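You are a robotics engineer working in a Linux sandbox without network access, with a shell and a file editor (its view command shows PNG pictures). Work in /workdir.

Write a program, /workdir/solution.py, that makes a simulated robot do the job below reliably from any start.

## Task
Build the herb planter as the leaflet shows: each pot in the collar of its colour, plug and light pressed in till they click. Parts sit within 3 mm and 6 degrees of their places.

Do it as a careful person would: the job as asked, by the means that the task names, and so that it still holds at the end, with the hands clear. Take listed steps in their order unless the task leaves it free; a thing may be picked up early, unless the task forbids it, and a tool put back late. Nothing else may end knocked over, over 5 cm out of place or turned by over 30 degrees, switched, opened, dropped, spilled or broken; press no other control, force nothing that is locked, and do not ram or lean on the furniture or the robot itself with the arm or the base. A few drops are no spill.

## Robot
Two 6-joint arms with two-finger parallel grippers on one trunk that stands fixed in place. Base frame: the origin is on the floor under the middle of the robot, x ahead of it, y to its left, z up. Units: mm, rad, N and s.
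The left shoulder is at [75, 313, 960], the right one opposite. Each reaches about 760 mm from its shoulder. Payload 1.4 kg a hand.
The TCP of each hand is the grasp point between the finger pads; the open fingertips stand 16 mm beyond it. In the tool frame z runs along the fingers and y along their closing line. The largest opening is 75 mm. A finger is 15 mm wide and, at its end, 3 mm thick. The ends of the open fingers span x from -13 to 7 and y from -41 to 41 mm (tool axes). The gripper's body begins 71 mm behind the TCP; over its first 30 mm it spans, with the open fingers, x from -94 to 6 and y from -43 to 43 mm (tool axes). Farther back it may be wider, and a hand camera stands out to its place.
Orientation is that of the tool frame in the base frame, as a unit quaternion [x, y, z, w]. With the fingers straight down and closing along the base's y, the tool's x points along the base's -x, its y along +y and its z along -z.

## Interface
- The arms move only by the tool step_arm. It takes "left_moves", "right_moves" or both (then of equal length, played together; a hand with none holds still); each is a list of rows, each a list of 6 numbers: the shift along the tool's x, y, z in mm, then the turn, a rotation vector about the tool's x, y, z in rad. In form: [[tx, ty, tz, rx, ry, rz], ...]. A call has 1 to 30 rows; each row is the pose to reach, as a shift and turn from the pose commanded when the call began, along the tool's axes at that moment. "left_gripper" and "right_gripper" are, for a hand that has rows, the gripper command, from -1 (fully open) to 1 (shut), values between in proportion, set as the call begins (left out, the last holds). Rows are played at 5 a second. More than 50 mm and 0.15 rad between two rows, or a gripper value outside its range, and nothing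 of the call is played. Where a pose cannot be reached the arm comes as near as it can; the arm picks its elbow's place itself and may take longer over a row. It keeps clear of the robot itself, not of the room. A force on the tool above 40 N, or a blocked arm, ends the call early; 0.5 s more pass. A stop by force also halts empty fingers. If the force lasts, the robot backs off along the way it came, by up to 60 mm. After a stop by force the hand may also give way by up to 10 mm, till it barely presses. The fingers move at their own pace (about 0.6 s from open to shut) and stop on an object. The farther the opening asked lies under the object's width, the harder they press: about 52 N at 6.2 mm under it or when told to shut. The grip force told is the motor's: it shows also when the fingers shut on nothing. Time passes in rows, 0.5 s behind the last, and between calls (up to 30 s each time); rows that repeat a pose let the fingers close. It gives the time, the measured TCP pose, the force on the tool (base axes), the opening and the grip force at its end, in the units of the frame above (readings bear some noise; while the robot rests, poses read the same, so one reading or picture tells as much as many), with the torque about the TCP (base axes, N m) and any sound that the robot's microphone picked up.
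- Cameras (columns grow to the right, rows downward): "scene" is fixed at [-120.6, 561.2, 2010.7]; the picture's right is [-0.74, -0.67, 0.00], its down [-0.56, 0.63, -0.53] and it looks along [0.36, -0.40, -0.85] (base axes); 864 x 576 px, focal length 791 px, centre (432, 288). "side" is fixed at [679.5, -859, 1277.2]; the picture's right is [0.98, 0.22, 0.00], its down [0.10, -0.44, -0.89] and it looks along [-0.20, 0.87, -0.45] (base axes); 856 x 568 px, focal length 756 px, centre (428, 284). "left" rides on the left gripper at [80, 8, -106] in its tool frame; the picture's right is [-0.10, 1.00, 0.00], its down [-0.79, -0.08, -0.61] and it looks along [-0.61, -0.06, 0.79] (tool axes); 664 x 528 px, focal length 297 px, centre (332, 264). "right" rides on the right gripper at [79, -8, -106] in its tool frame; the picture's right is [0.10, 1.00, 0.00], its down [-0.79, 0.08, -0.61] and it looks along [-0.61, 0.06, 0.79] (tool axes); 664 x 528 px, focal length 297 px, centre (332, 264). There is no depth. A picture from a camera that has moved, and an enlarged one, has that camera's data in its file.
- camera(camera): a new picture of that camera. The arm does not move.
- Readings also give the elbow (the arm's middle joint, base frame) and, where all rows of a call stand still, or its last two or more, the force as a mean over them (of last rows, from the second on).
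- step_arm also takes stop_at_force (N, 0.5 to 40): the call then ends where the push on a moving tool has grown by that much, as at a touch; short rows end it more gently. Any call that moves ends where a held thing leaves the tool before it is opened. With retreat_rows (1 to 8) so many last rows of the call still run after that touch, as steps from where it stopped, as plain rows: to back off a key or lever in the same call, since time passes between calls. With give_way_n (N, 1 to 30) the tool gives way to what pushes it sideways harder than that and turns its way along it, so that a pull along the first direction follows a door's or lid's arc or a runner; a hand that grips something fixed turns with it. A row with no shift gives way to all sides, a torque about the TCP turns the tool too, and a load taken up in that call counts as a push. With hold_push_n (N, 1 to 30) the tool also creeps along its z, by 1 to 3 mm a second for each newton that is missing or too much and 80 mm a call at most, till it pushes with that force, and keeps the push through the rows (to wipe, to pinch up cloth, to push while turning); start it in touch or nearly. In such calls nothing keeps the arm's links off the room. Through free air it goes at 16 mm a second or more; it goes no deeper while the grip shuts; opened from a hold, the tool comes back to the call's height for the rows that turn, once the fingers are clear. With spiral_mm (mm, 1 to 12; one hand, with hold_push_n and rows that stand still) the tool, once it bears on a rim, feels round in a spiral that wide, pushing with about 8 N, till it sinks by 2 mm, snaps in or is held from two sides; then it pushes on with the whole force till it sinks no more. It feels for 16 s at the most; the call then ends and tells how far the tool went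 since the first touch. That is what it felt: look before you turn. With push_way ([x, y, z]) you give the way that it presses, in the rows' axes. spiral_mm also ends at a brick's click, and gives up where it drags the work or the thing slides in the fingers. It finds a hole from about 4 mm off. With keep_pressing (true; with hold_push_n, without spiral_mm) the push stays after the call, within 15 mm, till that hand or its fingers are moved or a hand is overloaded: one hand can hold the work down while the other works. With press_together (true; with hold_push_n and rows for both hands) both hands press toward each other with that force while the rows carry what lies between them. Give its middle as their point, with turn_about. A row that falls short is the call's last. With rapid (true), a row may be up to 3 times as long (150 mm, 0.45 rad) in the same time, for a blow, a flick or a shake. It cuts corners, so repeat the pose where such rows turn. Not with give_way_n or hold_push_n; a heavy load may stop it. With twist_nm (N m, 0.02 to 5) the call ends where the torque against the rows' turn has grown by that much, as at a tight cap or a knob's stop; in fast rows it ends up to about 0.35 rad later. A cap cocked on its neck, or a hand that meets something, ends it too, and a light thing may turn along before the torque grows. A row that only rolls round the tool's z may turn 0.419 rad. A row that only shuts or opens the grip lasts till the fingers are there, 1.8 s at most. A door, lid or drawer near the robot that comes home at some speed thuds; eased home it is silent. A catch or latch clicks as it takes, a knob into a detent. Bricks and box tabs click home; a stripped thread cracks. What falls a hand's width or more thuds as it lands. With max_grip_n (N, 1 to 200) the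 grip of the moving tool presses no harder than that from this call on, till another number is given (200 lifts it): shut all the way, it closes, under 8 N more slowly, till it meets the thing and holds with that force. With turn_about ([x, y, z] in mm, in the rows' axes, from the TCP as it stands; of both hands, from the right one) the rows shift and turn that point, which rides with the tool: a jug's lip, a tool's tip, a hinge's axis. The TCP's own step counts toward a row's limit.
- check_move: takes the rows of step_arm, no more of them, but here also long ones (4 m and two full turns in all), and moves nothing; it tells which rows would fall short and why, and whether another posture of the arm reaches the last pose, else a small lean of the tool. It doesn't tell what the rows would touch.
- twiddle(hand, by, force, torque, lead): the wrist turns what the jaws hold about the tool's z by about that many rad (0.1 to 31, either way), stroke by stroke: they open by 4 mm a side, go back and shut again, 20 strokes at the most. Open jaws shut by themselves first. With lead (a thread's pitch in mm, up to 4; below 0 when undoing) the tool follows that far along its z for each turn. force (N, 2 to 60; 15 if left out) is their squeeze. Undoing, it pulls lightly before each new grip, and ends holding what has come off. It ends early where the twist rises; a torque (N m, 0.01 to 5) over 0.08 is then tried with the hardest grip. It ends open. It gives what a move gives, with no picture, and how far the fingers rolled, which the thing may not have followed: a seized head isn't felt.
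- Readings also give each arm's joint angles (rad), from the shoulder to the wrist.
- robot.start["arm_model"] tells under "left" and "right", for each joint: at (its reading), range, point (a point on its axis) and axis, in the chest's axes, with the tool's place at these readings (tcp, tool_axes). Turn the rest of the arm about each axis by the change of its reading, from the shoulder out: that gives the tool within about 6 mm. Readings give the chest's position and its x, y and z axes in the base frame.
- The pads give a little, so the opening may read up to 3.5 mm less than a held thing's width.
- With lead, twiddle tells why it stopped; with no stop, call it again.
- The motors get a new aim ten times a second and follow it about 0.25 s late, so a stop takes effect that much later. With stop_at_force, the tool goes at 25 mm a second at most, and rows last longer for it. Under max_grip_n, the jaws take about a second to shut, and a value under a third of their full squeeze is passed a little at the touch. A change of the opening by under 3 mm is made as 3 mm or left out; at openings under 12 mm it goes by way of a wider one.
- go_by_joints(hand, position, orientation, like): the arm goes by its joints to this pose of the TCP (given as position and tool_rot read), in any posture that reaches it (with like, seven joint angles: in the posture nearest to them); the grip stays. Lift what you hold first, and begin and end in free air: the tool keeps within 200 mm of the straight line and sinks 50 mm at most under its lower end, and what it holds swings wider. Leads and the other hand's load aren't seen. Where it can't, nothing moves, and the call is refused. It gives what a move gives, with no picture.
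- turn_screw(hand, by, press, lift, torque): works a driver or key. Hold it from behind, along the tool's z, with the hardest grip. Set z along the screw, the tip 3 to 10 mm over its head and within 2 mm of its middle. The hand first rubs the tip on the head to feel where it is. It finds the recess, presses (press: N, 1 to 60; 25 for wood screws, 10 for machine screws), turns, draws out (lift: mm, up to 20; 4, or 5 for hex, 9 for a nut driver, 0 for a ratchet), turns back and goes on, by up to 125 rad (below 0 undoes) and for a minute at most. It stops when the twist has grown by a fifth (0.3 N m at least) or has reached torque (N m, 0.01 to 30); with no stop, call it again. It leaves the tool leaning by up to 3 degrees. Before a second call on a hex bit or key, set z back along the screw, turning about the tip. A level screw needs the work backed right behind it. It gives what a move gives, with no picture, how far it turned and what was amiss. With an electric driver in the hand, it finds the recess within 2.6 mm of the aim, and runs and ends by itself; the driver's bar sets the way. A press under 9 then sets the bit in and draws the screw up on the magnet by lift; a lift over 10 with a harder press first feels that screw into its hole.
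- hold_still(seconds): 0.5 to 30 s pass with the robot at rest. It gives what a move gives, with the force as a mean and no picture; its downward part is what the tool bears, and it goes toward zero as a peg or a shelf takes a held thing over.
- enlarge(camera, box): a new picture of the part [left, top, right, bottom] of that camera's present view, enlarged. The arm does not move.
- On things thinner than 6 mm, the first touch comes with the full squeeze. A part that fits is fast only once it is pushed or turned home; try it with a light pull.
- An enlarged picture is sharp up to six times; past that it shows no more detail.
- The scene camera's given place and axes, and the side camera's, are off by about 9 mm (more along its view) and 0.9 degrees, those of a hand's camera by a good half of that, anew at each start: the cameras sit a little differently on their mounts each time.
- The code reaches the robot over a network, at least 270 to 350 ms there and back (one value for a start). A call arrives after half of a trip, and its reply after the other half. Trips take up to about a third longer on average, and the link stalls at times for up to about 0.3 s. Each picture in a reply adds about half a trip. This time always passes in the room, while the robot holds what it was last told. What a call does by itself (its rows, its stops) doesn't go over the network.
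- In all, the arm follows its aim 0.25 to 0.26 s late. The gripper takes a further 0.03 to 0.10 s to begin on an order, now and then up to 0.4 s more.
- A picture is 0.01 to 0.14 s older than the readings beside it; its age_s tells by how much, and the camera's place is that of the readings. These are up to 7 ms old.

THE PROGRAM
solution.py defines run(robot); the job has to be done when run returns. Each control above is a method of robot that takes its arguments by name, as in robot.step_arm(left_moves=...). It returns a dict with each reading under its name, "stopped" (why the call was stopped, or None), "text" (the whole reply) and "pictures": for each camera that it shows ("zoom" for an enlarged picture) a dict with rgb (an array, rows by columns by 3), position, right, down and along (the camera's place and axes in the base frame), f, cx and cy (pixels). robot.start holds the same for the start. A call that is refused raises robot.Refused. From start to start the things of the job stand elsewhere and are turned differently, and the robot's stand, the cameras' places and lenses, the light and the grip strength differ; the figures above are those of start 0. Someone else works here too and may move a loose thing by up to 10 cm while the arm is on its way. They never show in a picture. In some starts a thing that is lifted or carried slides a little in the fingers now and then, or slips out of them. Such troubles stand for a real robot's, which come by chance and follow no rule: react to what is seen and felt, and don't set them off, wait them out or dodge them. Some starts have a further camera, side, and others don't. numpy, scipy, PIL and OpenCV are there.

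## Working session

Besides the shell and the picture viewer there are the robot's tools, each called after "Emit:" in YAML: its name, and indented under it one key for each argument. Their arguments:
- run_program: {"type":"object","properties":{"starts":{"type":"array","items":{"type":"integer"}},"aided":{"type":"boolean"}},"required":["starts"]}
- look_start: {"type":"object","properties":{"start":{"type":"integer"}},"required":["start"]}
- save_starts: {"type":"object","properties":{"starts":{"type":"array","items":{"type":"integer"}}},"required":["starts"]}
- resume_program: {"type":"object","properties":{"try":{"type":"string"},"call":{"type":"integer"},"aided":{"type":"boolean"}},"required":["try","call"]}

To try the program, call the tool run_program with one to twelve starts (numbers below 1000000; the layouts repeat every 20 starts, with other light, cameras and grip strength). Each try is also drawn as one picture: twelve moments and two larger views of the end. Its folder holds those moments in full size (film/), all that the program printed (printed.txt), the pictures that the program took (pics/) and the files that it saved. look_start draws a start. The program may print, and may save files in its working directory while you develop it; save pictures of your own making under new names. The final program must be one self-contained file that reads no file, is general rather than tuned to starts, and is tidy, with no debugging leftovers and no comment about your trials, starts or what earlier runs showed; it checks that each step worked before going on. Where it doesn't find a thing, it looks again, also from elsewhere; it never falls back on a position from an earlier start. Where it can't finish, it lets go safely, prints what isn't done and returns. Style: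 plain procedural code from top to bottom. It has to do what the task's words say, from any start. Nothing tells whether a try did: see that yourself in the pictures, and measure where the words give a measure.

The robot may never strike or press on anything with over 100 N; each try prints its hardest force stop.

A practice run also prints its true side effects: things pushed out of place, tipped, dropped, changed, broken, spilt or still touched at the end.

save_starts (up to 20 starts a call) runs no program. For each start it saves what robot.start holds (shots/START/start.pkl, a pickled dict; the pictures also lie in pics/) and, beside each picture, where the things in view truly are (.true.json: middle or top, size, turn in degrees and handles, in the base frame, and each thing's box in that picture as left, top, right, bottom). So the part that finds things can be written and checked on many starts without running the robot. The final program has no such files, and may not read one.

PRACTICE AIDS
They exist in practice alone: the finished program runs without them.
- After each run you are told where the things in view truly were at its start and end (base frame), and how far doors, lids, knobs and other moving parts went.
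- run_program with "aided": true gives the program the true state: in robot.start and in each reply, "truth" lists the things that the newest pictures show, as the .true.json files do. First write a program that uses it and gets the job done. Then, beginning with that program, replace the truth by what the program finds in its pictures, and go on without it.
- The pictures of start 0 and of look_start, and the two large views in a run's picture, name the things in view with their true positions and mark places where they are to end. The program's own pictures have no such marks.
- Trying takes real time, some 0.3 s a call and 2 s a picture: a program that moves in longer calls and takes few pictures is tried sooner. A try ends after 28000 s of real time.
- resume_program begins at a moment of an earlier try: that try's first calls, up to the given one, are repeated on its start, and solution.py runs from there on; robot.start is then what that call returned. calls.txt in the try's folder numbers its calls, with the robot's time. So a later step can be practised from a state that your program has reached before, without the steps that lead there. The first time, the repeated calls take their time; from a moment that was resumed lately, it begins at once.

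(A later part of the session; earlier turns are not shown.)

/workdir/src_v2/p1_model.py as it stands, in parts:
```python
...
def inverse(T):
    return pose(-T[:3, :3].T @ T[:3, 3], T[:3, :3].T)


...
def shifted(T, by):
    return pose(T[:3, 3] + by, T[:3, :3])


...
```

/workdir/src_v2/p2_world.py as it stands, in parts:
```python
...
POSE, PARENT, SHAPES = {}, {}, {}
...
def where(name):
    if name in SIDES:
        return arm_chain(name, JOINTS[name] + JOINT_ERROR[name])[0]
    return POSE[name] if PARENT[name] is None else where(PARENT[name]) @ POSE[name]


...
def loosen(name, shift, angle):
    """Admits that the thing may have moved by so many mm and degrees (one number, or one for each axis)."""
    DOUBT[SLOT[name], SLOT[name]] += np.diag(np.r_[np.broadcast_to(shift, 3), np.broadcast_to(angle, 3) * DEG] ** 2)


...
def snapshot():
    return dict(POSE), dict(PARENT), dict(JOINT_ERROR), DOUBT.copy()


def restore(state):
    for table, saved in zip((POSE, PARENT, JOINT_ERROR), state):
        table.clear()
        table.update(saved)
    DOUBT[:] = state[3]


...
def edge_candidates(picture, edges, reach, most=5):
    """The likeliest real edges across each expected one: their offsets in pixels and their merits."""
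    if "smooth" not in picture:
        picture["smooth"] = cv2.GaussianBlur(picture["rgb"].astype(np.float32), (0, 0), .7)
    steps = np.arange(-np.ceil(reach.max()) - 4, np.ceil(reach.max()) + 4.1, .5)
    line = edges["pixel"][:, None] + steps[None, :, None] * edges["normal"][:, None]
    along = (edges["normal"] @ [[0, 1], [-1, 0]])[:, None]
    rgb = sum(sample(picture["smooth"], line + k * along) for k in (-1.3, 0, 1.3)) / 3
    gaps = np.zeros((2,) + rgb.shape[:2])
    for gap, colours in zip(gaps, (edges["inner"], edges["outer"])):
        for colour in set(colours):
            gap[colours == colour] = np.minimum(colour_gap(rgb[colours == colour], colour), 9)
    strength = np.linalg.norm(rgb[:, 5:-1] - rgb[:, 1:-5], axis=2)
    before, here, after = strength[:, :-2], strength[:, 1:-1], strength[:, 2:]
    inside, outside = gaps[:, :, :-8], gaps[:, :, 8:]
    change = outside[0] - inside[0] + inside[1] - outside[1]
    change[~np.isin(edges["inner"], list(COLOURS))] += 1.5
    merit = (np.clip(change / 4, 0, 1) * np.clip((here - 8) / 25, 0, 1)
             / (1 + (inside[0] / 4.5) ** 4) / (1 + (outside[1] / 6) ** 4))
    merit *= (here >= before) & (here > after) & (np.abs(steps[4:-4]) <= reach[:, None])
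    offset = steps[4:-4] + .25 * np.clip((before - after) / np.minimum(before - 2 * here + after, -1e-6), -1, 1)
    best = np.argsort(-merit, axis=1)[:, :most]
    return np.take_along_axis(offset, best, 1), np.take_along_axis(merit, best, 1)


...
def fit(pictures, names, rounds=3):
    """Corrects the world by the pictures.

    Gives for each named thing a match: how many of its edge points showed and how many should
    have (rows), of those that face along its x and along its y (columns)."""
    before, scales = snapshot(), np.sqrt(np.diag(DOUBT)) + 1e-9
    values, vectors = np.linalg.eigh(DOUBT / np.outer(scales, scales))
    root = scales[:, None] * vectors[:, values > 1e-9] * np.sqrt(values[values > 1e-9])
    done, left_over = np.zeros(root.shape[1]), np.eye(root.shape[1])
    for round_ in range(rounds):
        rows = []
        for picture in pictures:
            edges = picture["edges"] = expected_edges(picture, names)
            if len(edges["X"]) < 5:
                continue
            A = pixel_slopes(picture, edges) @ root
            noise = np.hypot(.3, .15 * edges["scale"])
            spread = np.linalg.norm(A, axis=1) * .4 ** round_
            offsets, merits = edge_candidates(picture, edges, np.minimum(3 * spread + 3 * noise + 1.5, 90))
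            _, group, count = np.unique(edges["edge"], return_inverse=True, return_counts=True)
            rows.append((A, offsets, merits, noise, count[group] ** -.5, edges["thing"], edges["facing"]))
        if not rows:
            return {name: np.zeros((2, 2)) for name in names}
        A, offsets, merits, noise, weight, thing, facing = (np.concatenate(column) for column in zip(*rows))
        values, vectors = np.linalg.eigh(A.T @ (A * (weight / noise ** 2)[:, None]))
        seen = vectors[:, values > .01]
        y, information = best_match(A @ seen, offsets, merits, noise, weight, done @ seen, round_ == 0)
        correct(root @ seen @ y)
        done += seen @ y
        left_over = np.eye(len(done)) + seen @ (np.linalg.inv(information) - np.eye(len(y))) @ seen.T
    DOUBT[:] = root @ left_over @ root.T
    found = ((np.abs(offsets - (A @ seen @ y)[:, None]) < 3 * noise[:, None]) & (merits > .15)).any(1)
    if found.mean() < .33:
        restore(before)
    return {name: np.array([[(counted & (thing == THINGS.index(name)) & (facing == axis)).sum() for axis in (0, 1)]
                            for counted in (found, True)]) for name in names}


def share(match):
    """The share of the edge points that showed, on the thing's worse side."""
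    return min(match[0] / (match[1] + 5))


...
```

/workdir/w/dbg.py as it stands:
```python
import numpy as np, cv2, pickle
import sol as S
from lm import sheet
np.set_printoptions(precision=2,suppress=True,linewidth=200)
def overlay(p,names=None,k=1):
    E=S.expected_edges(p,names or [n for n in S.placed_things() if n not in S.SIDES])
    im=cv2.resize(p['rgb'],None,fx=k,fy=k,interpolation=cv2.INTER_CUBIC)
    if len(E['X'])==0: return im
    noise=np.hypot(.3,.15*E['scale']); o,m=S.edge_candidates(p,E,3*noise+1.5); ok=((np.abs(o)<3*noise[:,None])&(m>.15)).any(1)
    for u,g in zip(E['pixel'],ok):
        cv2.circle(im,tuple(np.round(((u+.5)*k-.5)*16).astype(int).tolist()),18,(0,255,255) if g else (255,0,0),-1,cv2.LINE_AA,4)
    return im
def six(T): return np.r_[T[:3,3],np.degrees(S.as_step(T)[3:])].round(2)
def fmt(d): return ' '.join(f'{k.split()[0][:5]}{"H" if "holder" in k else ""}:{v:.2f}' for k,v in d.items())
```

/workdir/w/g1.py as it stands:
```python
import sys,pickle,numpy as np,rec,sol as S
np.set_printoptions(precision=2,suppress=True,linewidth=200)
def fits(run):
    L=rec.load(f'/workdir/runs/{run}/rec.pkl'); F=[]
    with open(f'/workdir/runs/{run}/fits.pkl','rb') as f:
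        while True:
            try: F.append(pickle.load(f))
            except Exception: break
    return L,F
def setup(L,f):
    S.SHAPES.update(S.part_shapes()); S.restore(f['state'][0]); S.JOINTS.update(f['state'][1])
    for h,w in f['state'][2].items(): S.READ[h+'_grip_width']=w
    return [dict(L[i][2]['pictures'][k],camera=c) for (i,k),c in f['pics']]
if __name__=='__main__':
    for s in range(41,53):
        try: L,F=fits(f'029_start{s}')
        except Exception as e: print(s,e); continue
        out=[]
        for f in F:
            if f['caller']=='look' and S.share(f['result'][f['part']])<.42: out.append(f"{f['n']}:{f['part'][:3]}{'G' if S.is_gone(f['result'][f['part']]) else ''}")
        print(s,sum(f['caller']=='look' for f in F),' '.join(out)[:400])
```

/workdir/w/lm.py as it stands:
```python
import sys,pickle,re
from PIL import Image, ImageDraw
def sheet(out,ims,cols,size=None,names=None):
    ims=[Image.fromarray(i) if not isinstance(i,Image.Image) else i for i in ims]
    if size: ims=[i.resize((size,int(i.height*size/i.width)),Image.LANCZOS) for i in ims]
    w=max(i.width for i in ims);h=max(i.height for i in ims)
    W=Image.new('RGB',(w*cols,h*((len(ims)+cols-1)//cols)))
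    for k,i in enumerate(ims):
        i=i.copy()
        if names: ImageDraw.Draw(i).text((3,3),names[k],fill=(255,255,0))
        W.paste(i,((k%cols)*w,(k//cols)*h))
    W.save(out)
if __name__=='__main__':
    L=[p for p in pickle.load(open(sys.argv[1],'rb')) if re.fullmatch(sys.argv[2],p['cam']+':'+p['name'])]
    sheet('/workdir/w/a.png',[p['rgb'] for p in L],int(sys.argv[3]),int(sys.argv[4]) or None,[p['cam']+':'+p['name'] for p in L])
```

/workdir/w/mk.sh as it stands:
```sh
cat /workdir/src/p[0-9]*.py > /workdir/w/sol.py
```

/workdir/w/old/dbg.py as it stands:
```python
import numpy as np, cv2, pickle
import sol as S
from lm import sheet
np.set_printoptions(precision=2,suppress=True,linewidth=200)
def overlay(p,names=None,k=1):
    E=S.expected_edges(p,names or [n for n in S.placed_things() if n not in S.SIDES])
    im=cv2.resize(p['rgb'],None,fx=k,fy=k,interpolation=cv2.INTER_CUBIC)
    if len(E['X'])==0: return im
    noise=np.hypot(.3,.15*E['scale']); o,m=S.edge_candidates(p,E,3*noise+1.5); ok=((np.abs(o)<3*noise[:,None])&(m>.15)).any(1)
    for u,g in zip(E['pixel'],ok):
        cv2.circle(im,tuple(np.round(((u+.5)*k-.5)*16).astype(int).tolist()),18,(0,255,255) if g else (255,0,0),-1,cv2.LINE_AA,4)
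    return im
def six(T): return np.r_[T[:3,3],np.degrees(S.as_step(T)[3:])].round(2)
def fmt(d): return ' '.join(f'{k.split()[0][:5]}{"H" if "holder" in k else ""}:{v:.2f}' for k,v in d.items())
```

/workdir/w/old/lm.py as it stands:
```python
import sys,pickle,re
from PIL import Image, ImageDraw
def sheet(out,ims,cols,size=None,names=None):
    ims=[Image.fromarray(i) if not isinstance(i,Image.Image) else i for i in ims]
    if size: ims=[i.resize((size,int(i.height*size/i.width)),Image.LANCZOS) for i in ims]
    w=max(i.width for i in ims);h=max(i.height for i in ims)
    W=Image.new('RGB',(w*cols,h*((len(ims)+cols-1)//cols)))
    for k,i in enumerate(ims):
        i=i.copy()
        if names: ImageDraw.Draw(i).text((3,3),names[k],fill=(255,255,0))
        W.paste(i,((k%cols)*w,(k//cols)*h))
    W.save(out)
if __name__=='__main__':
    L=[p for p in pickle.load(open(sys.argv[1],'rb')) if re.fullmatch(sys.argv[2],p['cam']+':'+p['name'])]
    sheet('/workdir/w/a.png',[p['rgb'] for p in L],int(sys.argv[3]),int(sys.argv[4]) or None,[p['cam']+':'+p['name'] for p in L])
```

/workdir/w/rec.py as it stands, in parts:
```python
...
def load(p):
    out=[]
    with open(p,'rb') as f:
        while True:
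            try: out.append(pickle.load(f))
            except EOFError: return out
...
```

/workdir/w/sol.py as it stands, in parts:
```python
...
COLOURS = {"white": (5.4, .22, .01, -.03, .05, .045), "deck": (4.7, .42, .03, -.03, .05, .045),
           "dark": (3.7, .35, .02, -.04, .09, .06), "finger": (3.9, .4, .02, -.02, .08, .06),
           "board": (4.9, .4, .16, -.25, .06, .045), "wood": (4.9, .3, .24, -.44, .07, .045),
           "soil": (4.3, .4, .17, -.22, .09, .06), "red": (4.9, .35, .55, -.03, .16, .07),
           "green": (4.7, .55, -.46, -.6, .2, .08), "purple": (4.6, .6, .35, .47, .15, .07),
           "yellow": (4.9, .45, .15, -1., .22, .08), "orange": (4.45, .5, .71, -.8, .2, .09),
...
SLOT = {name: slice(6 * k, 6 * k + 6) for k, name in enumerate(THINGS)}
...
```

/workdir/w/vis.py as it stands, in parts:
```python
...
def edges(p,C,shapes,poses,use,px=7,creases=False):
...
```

View /workdir/w/a.png

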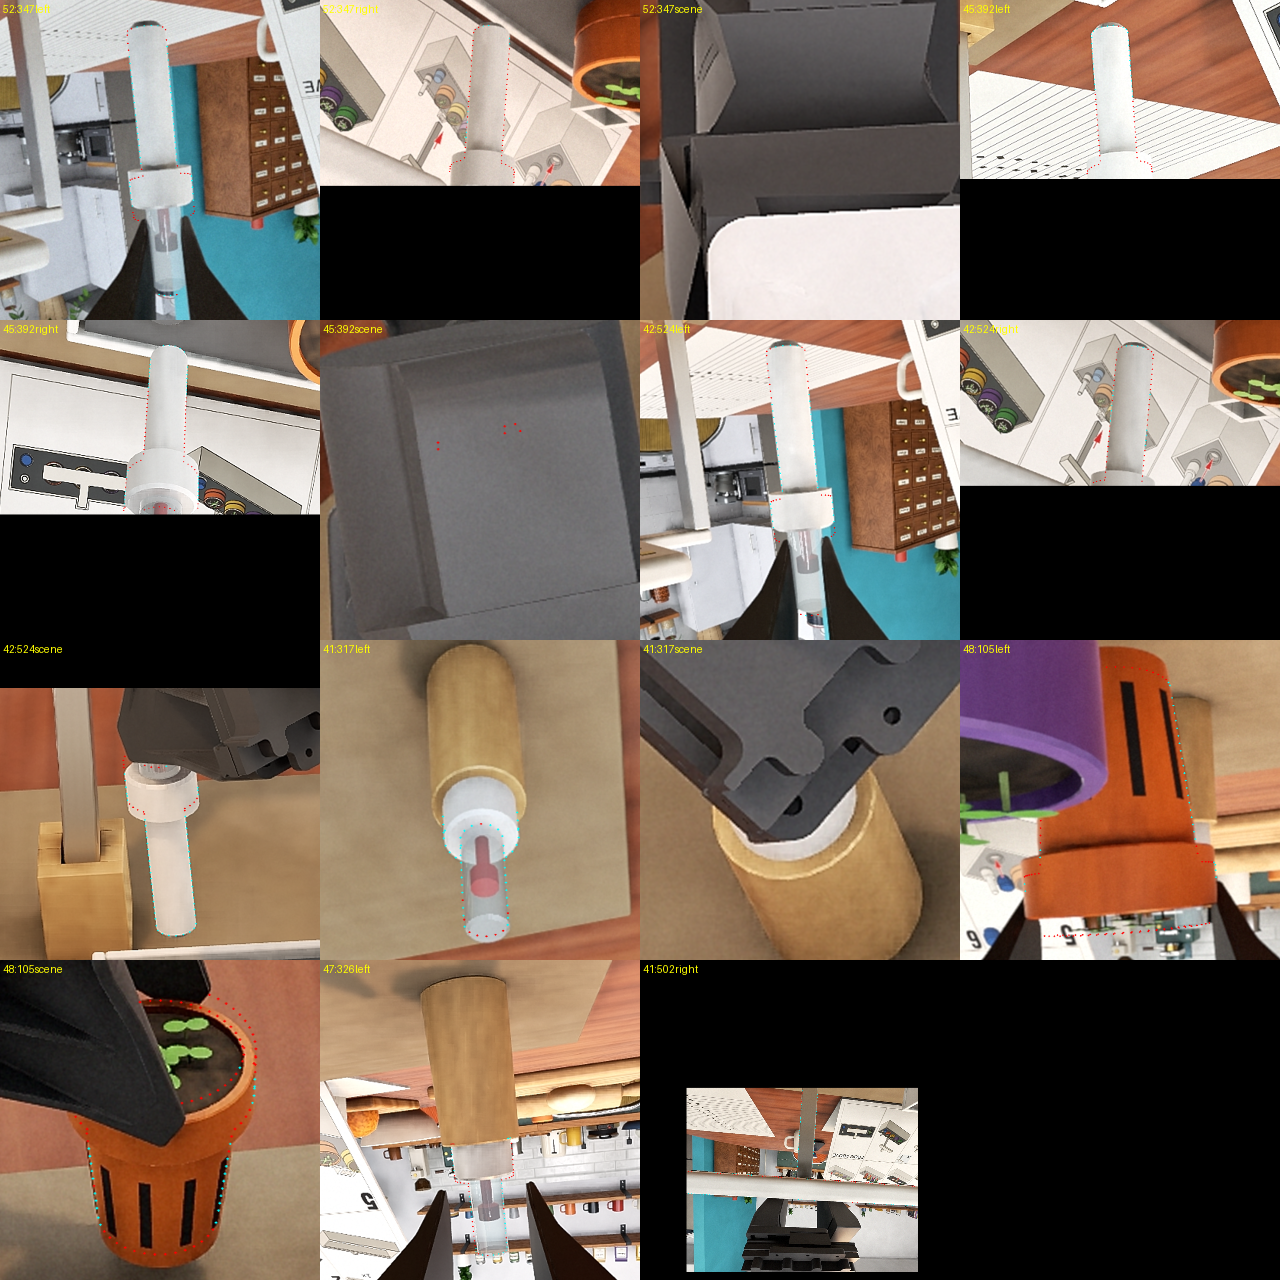

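```bash
cd /workdir; python - <<'E'
import re
p='src/p2_world.py'; s=open(p).read()
s=s.replace('''    """The likeliest real edges across each expected one: their offsets in pixels and their merits."""''','''    """The likeliest real edges across each expected one, as offsets in pixels and merits,
    and whether the picture shows a wrong colour on its inner side."""''')
s=s.replace('''    change[~np.isin(edges["inner"], list(COLOURS))] += 1.5
''','''    change[~np.isin(edges["inner"], list(COLOURS))] += 1.5
    change[(edges["inner"] == "white") & (edges["outer"] == "unknown")] += 1.2
''')
s=s.replace('''    return np.take_along_axis(offset, best, 1), np.take_along_axis(merit, best, 1)''','''    wrong = gaps[0][:, (steps > -4) & (steps < -1)].min(1) > 4.5
    return np.take_along_axis(offset, best, 1), np.take_along_axis(merit, best, 1), wrong''')
s=s.replace('''    Gives for each named thing a match: how many of its edge points showed and how many should
    have (rows), of those that face along its x and along its y (columns)."""''','''    Gives for each named thing a match: how many of its edge points showed, how many should have,
    and how many are belied by the colour (rows), of those that face along its x and its y (columns)."""''')
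s=s.replace('''            offsets, merits = edge_candidates(''','''            offsets, merits, wrong = edge_candidates(''')
s=s.replace('''rows.append((A, offsets, merits, noise, count''','''rows.append((A, offsets, merits, wrong, noise, count''')
s=s.replace('''        A, offsets, merits, noise, weight, thing, facing =''','''        A, offsets, merits, wrong, noise, weight, thing, facing =''')
s=s.replace('np.zeros((2, 2)) for name in names','np.zeros((3, 2)) for name in names')
s=s.replace('for counted in (found, True)])','for counted in (found, True, wrong & ~found)])')
open(p,'w').write(s)
p='w/dbg.py'; s=open(p).read(); s=s.replace('o,m=S.edge_candidates(p,E,3*noise+1.5)','o,m=S.edge_candidates(p,E,3*noise+1.5)[:2]'); open(p,'w').write(s)
E
sh w/mk.sh; cd w; cat > g3.py <<'E'
import sys,numpy as np,pickle,sol as S
from g1 import *
from dbg import six
rng=np.random.default_rng(0); R=[]
for s in sys.argv[2].split(','):
    L,F=fits(f'029_start{s}')
    for k,f in enumerate([f for f in F if f['caller']=='look']):
        n=f['part']; low=S.share(f['result'][n])<.42
        if not low and k%5: continue
        pics=setup(L,f); b=S.snapshot(); T0=S.POSE[n]
        r=S.fit(pics,f['names'])[n]; T1=S.POSE[n]
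        S.restore(b); S.loosen(n,6,6); w=S.fit(pics,f['names'])[n]; T2=S.POSE[n]
        a=None
        if k%5==0:
            S.restore(b); ang=rng.uniform(0,6.3); d=rng.uniform(30,70)
            S.POSE[n]=S.inverse(S.where(S.PARENT[n]))@S.shifted(S.where(n),d*np.array([np.cos(ang),np.sin(ang),0])); b2=S.snapshot()
            a1=S.fit(pics,f['names'])[n]; S.restore(b2); S.loosen(n,6,6); a=(a1,S.fit(pics,f['names'])[n],six(S.inverse(T1)@S.POSE[n]))
        R.append((s,f['n'],n,low,r,w,six(S.inverse(T1)@T2),a,[p['camera'][0] for p in pics],S.PARENT[n]))
        pickle.dump(R,open(sys.argv[1],'wb'))
E
(OMP_NUM_THREADS=1 python g3.py g3a.pkl 41,42,43,44,45 > o1.txt 2>&1 &); OMP_NUM_THREADS=1 timeout 570 python g3.py g3b.pkl 46,47,48,50,52 ; cat o1.txt
```

```text
029_start48 ended at 445 of 445 128
```

```bash
cd /workdir/w; sleep 100; pgrep -af g3.py; cat > g4.py <<'E'
import pickle,numpy as np,sol as S
np.set_printoptions(precision=1,suppress=True,linewidth=200)
R=pickle.load(open('g3a.pkl','rb'))+pickle.load(open('g3b.pkl','rb'))
t=lambda m:'%3d/%3d/%3d'%tuple(m.sum(1))
ok=[r for r in R if not r[3]]
print(len(R),'present-good: wrong/found max',sorted(round(r[4].sum(1)[2]/(r[4].sum(1)[0]+10),2) for r in ok)[-8:],'wide gain',sorted(round((r[5][0].sum()-10)/r[4][0].sum(),2) for r in ok)[-6:])
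for s,n,name,low,r,w,d,a,c,par in R:
    if low and not(s in('43','44','46') and name=='light' and n>476) and not (s=='42' and n>790): print(s,n,name[:3],''.join(c),t(r),'wide',t(w),'%.2f %.2f'%(S.share(r),S.share(w)),'d %.1f %.1f'%(np.linalg.norm(d[:3]),np.linalg.norm(d[3:])))
E
python g4.py
```

```text
251 present-good: wrong/found max [np.float64(0.14), np.float64(0.14), np.float64(0.15), np.float64(0.15), np.float64(0.16), np.float64(0.16), np.float64(0.18), np.float64(0.21)] wide gain [np.float64(1.0), np.float64(1.0), np.float64(1.0), np.float64(1.03), np.float64(1.06), np.float64(1.11)]
41 317 gau ls  44/ 53/  0 wide  44/ 53/  0 0.33 0.29 d 1.2 1.8
41 323 gau ls  40/ 55/  0 wide  40/ 55/  0 0.14 0.14 d 1.2 0.7
41 327 gau l  59/ 75/  0 wide  58/ 75/  0 0.35 0.35 d 1.2 0.5
41 332 gau ls  78/106/ 14 wide  76/105/ 14 0.30 0.14 d 2.1 2.8
41 378 gau r  93/116/  0 wide  94/113/  0 0.16 0.26 d 3.1 4.7
41 390 gau lrss 157/298/ 12 wide 139/264/ 13 0.46 0.50 d 3.1 0.0
41 402 gau lrss 195/333/ 10 wide 197/334/ 10 0.49 0.49 d 0.0 0.0
41 502 lig r 201/337/ 73 wide 285/341/ 18 0.46 0.80 d 12.6 3.0
41 509 lig rs 180/380/ 27 wide 335/381/  0 0.38 0.82 d 12.9 3.2
41 576 lig r 179/339/ 53 wide 275/310/  0 0.43 0.85 d 10.6 2.7
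41 701 lig r 185/337/ 68 wide 277/336/  0 0.39 0.76 d 8.7 0.9
41 764 lig r 174/339/ 77 wide 305/340/  0 0.38 0.78 d 15.0 2.0
42 375 gau l  33/ 64/  4 wide  39/ 58/  0 0.17 0.33 d 3.8 3.3
42 435 gau l  39/ 59/  0 wide  50/ 72/  0 0.08 0.57 d 3.9 0.4
42 480 gau lrss  94/124/  2 wide  95/124/  1 0.45 0.48 d 0.2 0.1
42 508 gau l  42/ 58/  1 wide  49/ 62/  0 0.18 0.55 d 3.4 1.3
42 524 gau lrss 164/294/  8 wide 178/319/ 17 0.40 0.40 d 2.8 0.5
42 585 gau l  44/ 66/  0 wide  55/ 72/  3 0.50 0.47 d 2.0 2.1
42 650 gau l  41/ 66/  2 wide  51/ 65/  0 0.00 0.50 d 1.5 0.6
42 739 gau lrss 119/156/  0 wide 104/151/  1 0.57 0.44 d 1.3 0.0
42 769 gau l  42/ 59/  1 wide  41/ 59/  2 0.17 0.47 d 3.6 1.5
42 777 gau ls  88/124/  1 wide  80/119/  0 0.53 0.47 d 2.0 0.4
42 788 gau lrss 202/313/  8 wide 199/313/  8 0.55 0.54 d 0.1 0.0
43 88 par l  66/ 93/  1 wide  68/ 90/  0 0.38 0.50 d 1.4 1.9
43 93 par ls  86/108/  0 wide  85/109/  0 0.44 0.43 d 0.1 0.2
43 198 thy ls   3/146/ 88 wide  17/173/107 0.00 0.06 d 10.1 7.1
43 323 gau ls  40/ 50/  0 wide  40/ 48/  0 0.27 0.36 d 3.5 2.9
43 329 gau ls  38/ 58/  1 wide  40/ 57/  0 0.29 0.36 d 1.9 0.5
43 333 gau l  31/ 64/  2 wide  15/ 46/  1 0.33 0.24 d 5.6 4.7
43 339 gau ls  53/ 97/ 10 wide  56/ 92/  1 0.25 0.47 d 2.6 0.7
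43 347 gau lrss 118/226/  5 wide 116/226/  5 0.46 0.46 d 0.2 0.4
43 353 gau lrss 130/231/  5 wide 129/232/  5 0.48 0.48 d 0.1 0.1
43 358 gau lrss 120/226/  6 wide 138/243/ 11 0.48 0.52 d 2.9 0.5
43 467 lig r 177/302/ 11 wide 239/279/  0 0.51 0.75 d 13.5 1.1
43 472 lig rs 169/471/ 19 wide 255/385/ 21 0.26 0.60 d 6.6 5.8
44 328 gau ls  62/ 82/  0 wide  62/ 83/  0 0.33 0.32 d 0.7 0.9
44 335 gau ls  41/ 56/  2 wide  42/ 55/  2 0.27 0.30 d 0.4 0.4
44 341 gau l  30/ 64/  4 wide  36/ 64/  0 0.17 0.33 d 1.8 0.6
44 348 gau ls  66/ 93/ 10 wide  59/ 90/  3 0.40 0.50 d 2.1 5.4
44 356 gau lrss 153/220/ 12 wide 153/219/ 12 0.56 0.54 d 0.0 0.0
44 373 gau lrss  31/ 60/  0 wide  31/ 58/  0 0.24 0.25 d 1.5 1.9
44 469 lig r 171/234/  2 wide 183/230/ 14 0.60 0.70 d 7.3 4.5
44 475 lig rs 155/466/ 19 wide 188/366/ 17 0.27 0.27 d 8.9 4.7
45 93 par l  51/ 63/  0 wide  49/ 61/  0 0.00 0.00 d 0.4 0.4
45 314 gau ls  58/ 73/  0 wide  53/ 70/  0 0.35 0.20 d 2.3 1.3
45 320 gau ls  43/ 56/  0 wide  46/ 56/  0 0.14 0.14 d 0.5 0.4
45 326 gau l  65/ 78/  0 wide  63/ 77/  0 0.12 0.19 d 2.0 1.8
45 380 gau r  94/115/  0 wide 101/112/  0 0.30 0.42 d 2.7 4.7
45 392 gau lrss 166/287/ 11 wide 152/271/  0 0.51 0.47 d 2.9 0.1
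46 102 par l  54/ 63/  0 wide  33/ 43/  0 0.29 0.29 d 0.5 1.9
46 128 par lrss 216/374/ 32 wide 214/375/ 38 0.34 0.33 d 0.1 0.1
46 336 gau l  40/ 66/  3 wide  47/ 79/  0 0.33 0.36 d 1.0 3.1
46 400 gau l  35/ 65/  2 wide  49/ 78/  0 0.17 0.43 d 1.3 1.7
47 326 gau l  38/ 66/  1 wide  59/ 80/  0 0.33 0.56 d 0.9 3.3
47 339 gau lrss 159/282/  9 wide 158/284/ 12 0.54 0.53 d 0.1 0.0
47 345 gau lrss 184/321/ 17 wide 173/307/  7 0.52 0.53 d 1.9 0.1
47 362 gau lrss 124/242/  0 wide 134/237/  0 0.41 0.45 d 2.6 0.1
47 389 plu rs  65/ 92/ 14 wide  66/ 92/ 14 0.40 0.40 d 0.1 0.3
47 445 lig r 151/230/  0 wide 214/233/  0 0.52 0.87 d 3.4 2.5
47 470 lig lss 252/298/  0 wide 250/299/  0 0.40 0.38 d 2.3 0.3
47 480 lig lss 303/366/  0 wide 305/366/  0 0.75 0.75 d 2.7 0.4
47 535 lig lss 305/363/  2 wide 305/363/  2 0.27 0.27 d 0.9 0.1
47 539 lig lss 345/445/  2 wide 345/446/  2 0.33 0.33 d 0.3 0.0
48 105 par ls  52/196/ 53 wide 172/199/  2 0.20 0.77 d 4.7 0.6
48 173 chi lrss  26/324/ 52 wide  26/351/ 50 0.01 0.01 d 2.2 3.7
48 262 thy ls   2/251/202 wide  10/273/219 0.00 0.01 d 3.4 6.5
48 288 thy ls  74/224/ 61 wide  91/139/ 38 0.30 0.51 d 9.5 0.4
48 309 thy ls  92/208/ 63 wide  93/209/ 64 0.31 0.32 d 0.0 0.0
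48 319 thy lrss  14/402/116 wide  12/394/116 0.02 0.02 d 0.0 0.0
48 346 dec rs 101/163/  0 wide  98/143/  0 0.37 0.54 d 0.8 0.7
50 213 thy ls   7/344/267 wide  20/338/247 0.00 0.02 d 11.8 7.2
50 345 gau ls  84/109/  0 wide  88/109/  0 0.55 0.73 d 4.0 2.2
50 355 gau l  26/ 65/  3 wide  36/ 65/  1 0.17 0.45 d 1.6 2.3
50 473 lig r 139/205/  0 wide 187/210/  0 0.56 0.84 d 0.7 2.1
52 103 par l  33/ 42/  1 wide  35/ 42/  1 0.17 0.17 d 1.2 1.2
```

```bash
cd /workdir/w; cat > g5.py <<'E'
import sys,numpy as np,cv2,sol as S
from g1 import *
from dbg import overlay,six
from lm import sheet
ims=[];names=[]
for a in sys.argv[1].split(','):
    s,n=a.split(':'); L,F=fits(f'029_start{s}')
    f=[f for f in F if f['n']==int(n) and f['caller']=='look'][0]; pics=setup(L,f); b=S.snapshot(); n=f['part']
    print(a,'cam',six(S.POSE['right camera'])[:3],'sd',np.sqrt(np.diag(S.DOUBT))[S.SLOT['right camera']][:3],'light sd',np.sqrt(np.diag(S.DOUBT))[S.SLOT[n]]*[1,1,1,57,57,57])
    ims.append(overlay(pics[0],[n])); names.append(a+' before')
    for w in (0,6):
        S.restore(b); S.loosen(n,w,w); r=S.fit(pics,f['names'])[n]; print('  ',r.tolist(),'light',six(S.where(n)),'cam in light',six(S.inverse(S.where(n))@S.where('right camera'))[:3])
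        ims.append(overlay(pics[0],[n])); names.append(a+str(w))
sheet('a.png',ims,3,520,names)
E
python g5.py 41:502,47:445
```

```text
41:502 cam [  81.94  -11.04 -102.63] sd [0.34 0.19 0.15] light sd [0.33 0.27 0.26 0.08 0.08 0.07]
   [[89, 112], [101, 236], [1, 72]] light [ 639.14 -364.59  761.69    1.71   -1.92  -90.23] cam in light [  10.52 -140.24  166.03]
   [[94, 191], [112, 229], [0, 18]] light [ 650.14 -364.57  767.9     4.17   -4.13  -90.73] cam in light [  11.58 -142.96  167.89]
47:445 cam [  72.86  -10.42 -106.3 ] sd [0.32 0.2  0.14] light sd [0.45 0.23 0.26 0.08 0.08 0.07]
   [[69, 82], [76, 154], [0, 0]] light [ 639.83 -360.7   761.22    1.55   -1.81  -90.02] cam in light [  10.13 -136.98  176.14]
   [[74, 140], [77, 156], [0, 0]] light [ 637.34 -360.28  759.02    0.09    0.07  -91.31] cam in light [  13.   -140.61  173.23]
```

View /workdir/w/a.png

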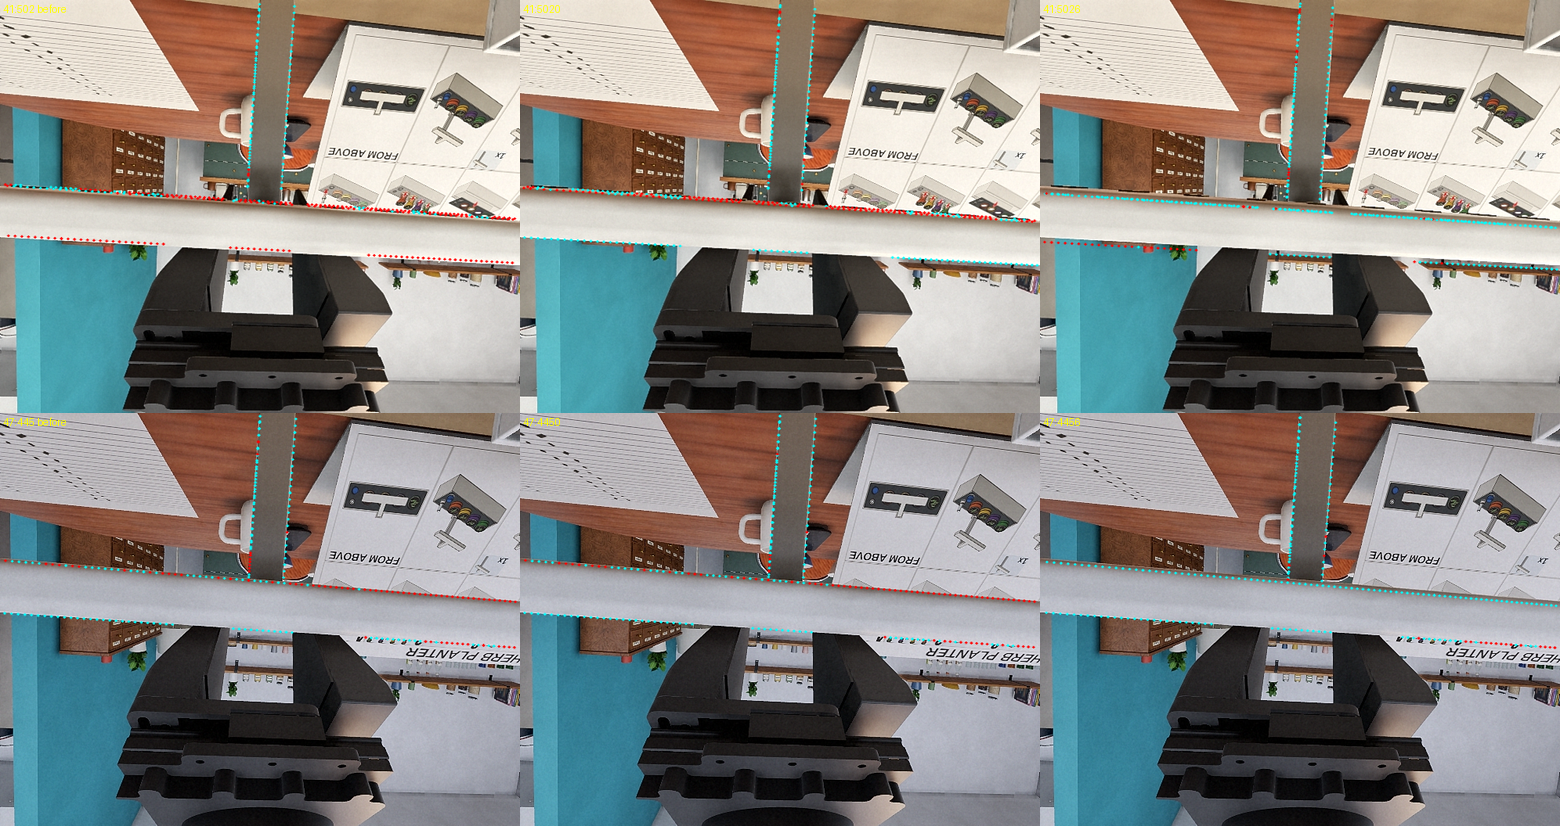

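```bash
cd /workdir/w; cat > g6.py <<'E'
import pickle,numpy as np,sol as S
R=pickle.load(open('g3a.pkl','rb'))+pickle.load(open('g3b.pkl','rb'))
t=lambda m:'%3d/%3d/%3d'%tuple(m.sum(1))
def gone(m,a,b,c):
    f,e,w=m.sum(1); return w+c*(e-f-w)>a*f+b
A=[r for r in R if r[7] is not None and not r[3]]
bad={('43',198),('48',105),('48',173),('48',262),('48',288),('48',309),('48',319),('50',213)}
P=[r for r in R if (r[0],r[1]) not in bad and not(r[0] in('43','44','46') and r[2]=='light' and r[1]>470) and not (r[0]=='42' and r[1]>790)]
for a,b,c in ((.5,10,0),(.6,10,.2),(.8,8,.3),(1,8,.4),(1.2,8,.5)):
    print(a,b,c,'absent caught narrow',sum(gone(r[7][0],a,b,c) for r in A),'both',sum(gone(r[7][0],a,b,c) and gone(r[7][1],a,b,c) for r in A),'recovered',sum(np.linalg.norm(r[7][2][:3])<6 for r in A),'of',len(A),'false',[(r[0],r[1]) for r in P if gone(r[4],a,b,c)],'true',sum(gone(r[4],a,b,c) for r in R if (r[0],r[1]) in bad))
k=0
for r in A:
    if not (gone(r[7][0],.8,8,.3) and gone(r[7][1],.8,8,.3)) and np.linalg.norm(r[7][2][:3])>6 and k<30: k+=1; print(r[0],r[1],r[2][:3],''.join(r[8]),r[9][:3],t(r[4]),'|',t(r[7][0]),'|',t(r[7][1]),np.linalg.norm(r[7][2][:3]).round())
E
python g6.py
```

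```text
0.5 10 0 absent caught narrow 139 both 128 recovered 0 of 147 false [] true 8
0.6 10 0.2 absent caught narrow 145 both 137 recovered 0 of 147 false [] true 8
0.8 8 0.3 absent caught narrow 145 both 137 recovered 0 of 147 false [] true 7
1 8 0.4 absent caught narrow 145 both 139 recovered 0 of 147 false [] true 7
1.2 8 0.5 absent caught narrow 144 both 138 recovered 0 of 147 false [] true 7
41 499 lig rs boa 292/449/  0 |  69/353/ 77 | 179/338/  4 38.0
41 557 lig lrss boa 456/534/  0 |  32/525/194 | 170/582/ 25 26.0
41 759 lig rs boa 332/355/  1 |  91/335/ 52 | 160/391/ 41 48.0
43 368 gau lrss lef  57/ 90/  0 |  37/ 81/ 18 |  23/ 78/ 19 47.0
44 278 bas r boa 193/235/  4 |  14/168/ 23 |  49/139/ 12 56.0
46 278 bas r boa 197/234/  7 |  10/176/  6 |  29/123/  3 52.0
46 516 lig rs boa 311/372/  0 |  36/328/ 96 | 151/274/  6 42.0
47 442 lig rs boa 342/423/  0 |  23/431/161 | 152/410/ 49 52.0
47 501 lig s boa 255/267/  0 |  16/331/118 | 162/282/ 27 36.0
50 487 lig lss rig 243/261/  0 | 100/277/  0 | 125/342/ 28 36.0
```

```bash
cd /workdir; cat runs/029_start*/log.txt | grep "TEXT\|PRINT" | sed -e 's/^\[[0-9]*\] *//' -e 's/[-0-9.]\+/N/g' | cut -c1-150 | sort | uniq -c | sort -rn | head -30; for s in 41 42 43 44 45 46 47 49 50 51 52; do grep "PLAN gauge" runs/029_start$s/log.txt | head -3 | cut -c1-70 | tr '\n' '|'; echo; done
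```

```text
     15 PRINT Trouble: not found: light
     14 PRINT Trouble: the right arm has no free way
     14 PRINT Trouble: the light is not where it was
     10 TEXT heard: snap
      9 TEXT stopped in row N (right hand): the force on the tool passed its limit at N N (the readings are from after the stop); the commanded pose is now th
      9 TEXT right hand out of reach, approached as far as the arm can: row N (row N: the arm would meet the other arm; short by N mm and N rad)
      8 PRINT Trouble: the gauge is not where it was
      6 PRINT Trouble: the left arm has no free way
      5 TEXT stopped in row N (right hand): the arm was blocked; the commanded pose is now the measured one
      5 PRINT Trouble: the right arm was stopped: out of reach
      4 PRINT Trouble: the thyme pot is not where it was
      3 PRINT The planter is builtN
      2 TEXT stopped in row N (right hand): the held thing left the tool; the commanded pose is now the measured one
      2 TEXT stopped in row N (left hand): the held thing left the tool; the commanded pose is now the measured one
      1 TEXT heard: thud, thud, thud
      1 PRINT Trouble: the right arm was stopped: stopped in row N (right hand): the held thing left the tool; the commanded pose is now the measured one
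      1 PRINT Trouble: the fingers did not meet the plug squarely
      1 PRINT Trouble: the chive pot is not where it was
[313] PLAN gauge none|[313] PLAN gauge left head -7 lean 35 spin -30 to board t 1045|[364] PLAN gauge right head 38 lean 35 spin -60 to deck t 1199|
[359] PLAN gauge left head -7 lean 70 spin -38 to deck t 1216|[419] PLAN gauge left head 0 lean 70 spin -45 to deck t 1391|[494] PLAN gauge left head 0 lean 70 spin -45 to deck t 1633|
[319] PLAN gauge left head 0 lean 70 spin -45 to deck t 1044|
[324] PLAN gauge left head -0 lean 69 spin -45 to deck t 1098|
[310] PLAN gauge none|[310] PLAN gauge left head 1 lean 35 spin -30 to board t 1037|[366] PLAN gauge right head 37 lean 35 spin -60 to deck t 1188|
[323] PLAN gauge left head 0 lean 69 spin -45 to deck t 1058|[385] PLAN gauge left head -0 lean 70 spin -45 to deck t 1244|
[310] PLAN gauge left head -7 lean 70 spin -38 to deck t 1021|
[314] PLAN gauge none|[314] PLAN gauge left head -5 lean 36 spin -30 to board t 1035|[370] PLAN gauge right head 37 lean 35 spin -60 to deck t 1197|
[341] PLAN gauge left head -7 lean 70 spin -38 to deck t 1129|

[318] PLAN gauge left head 0 lean 69 spin -45 to deck t 1068|[409] PLAN gauge left head -0 lean 70 spin -45 to deck t 1365|
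```

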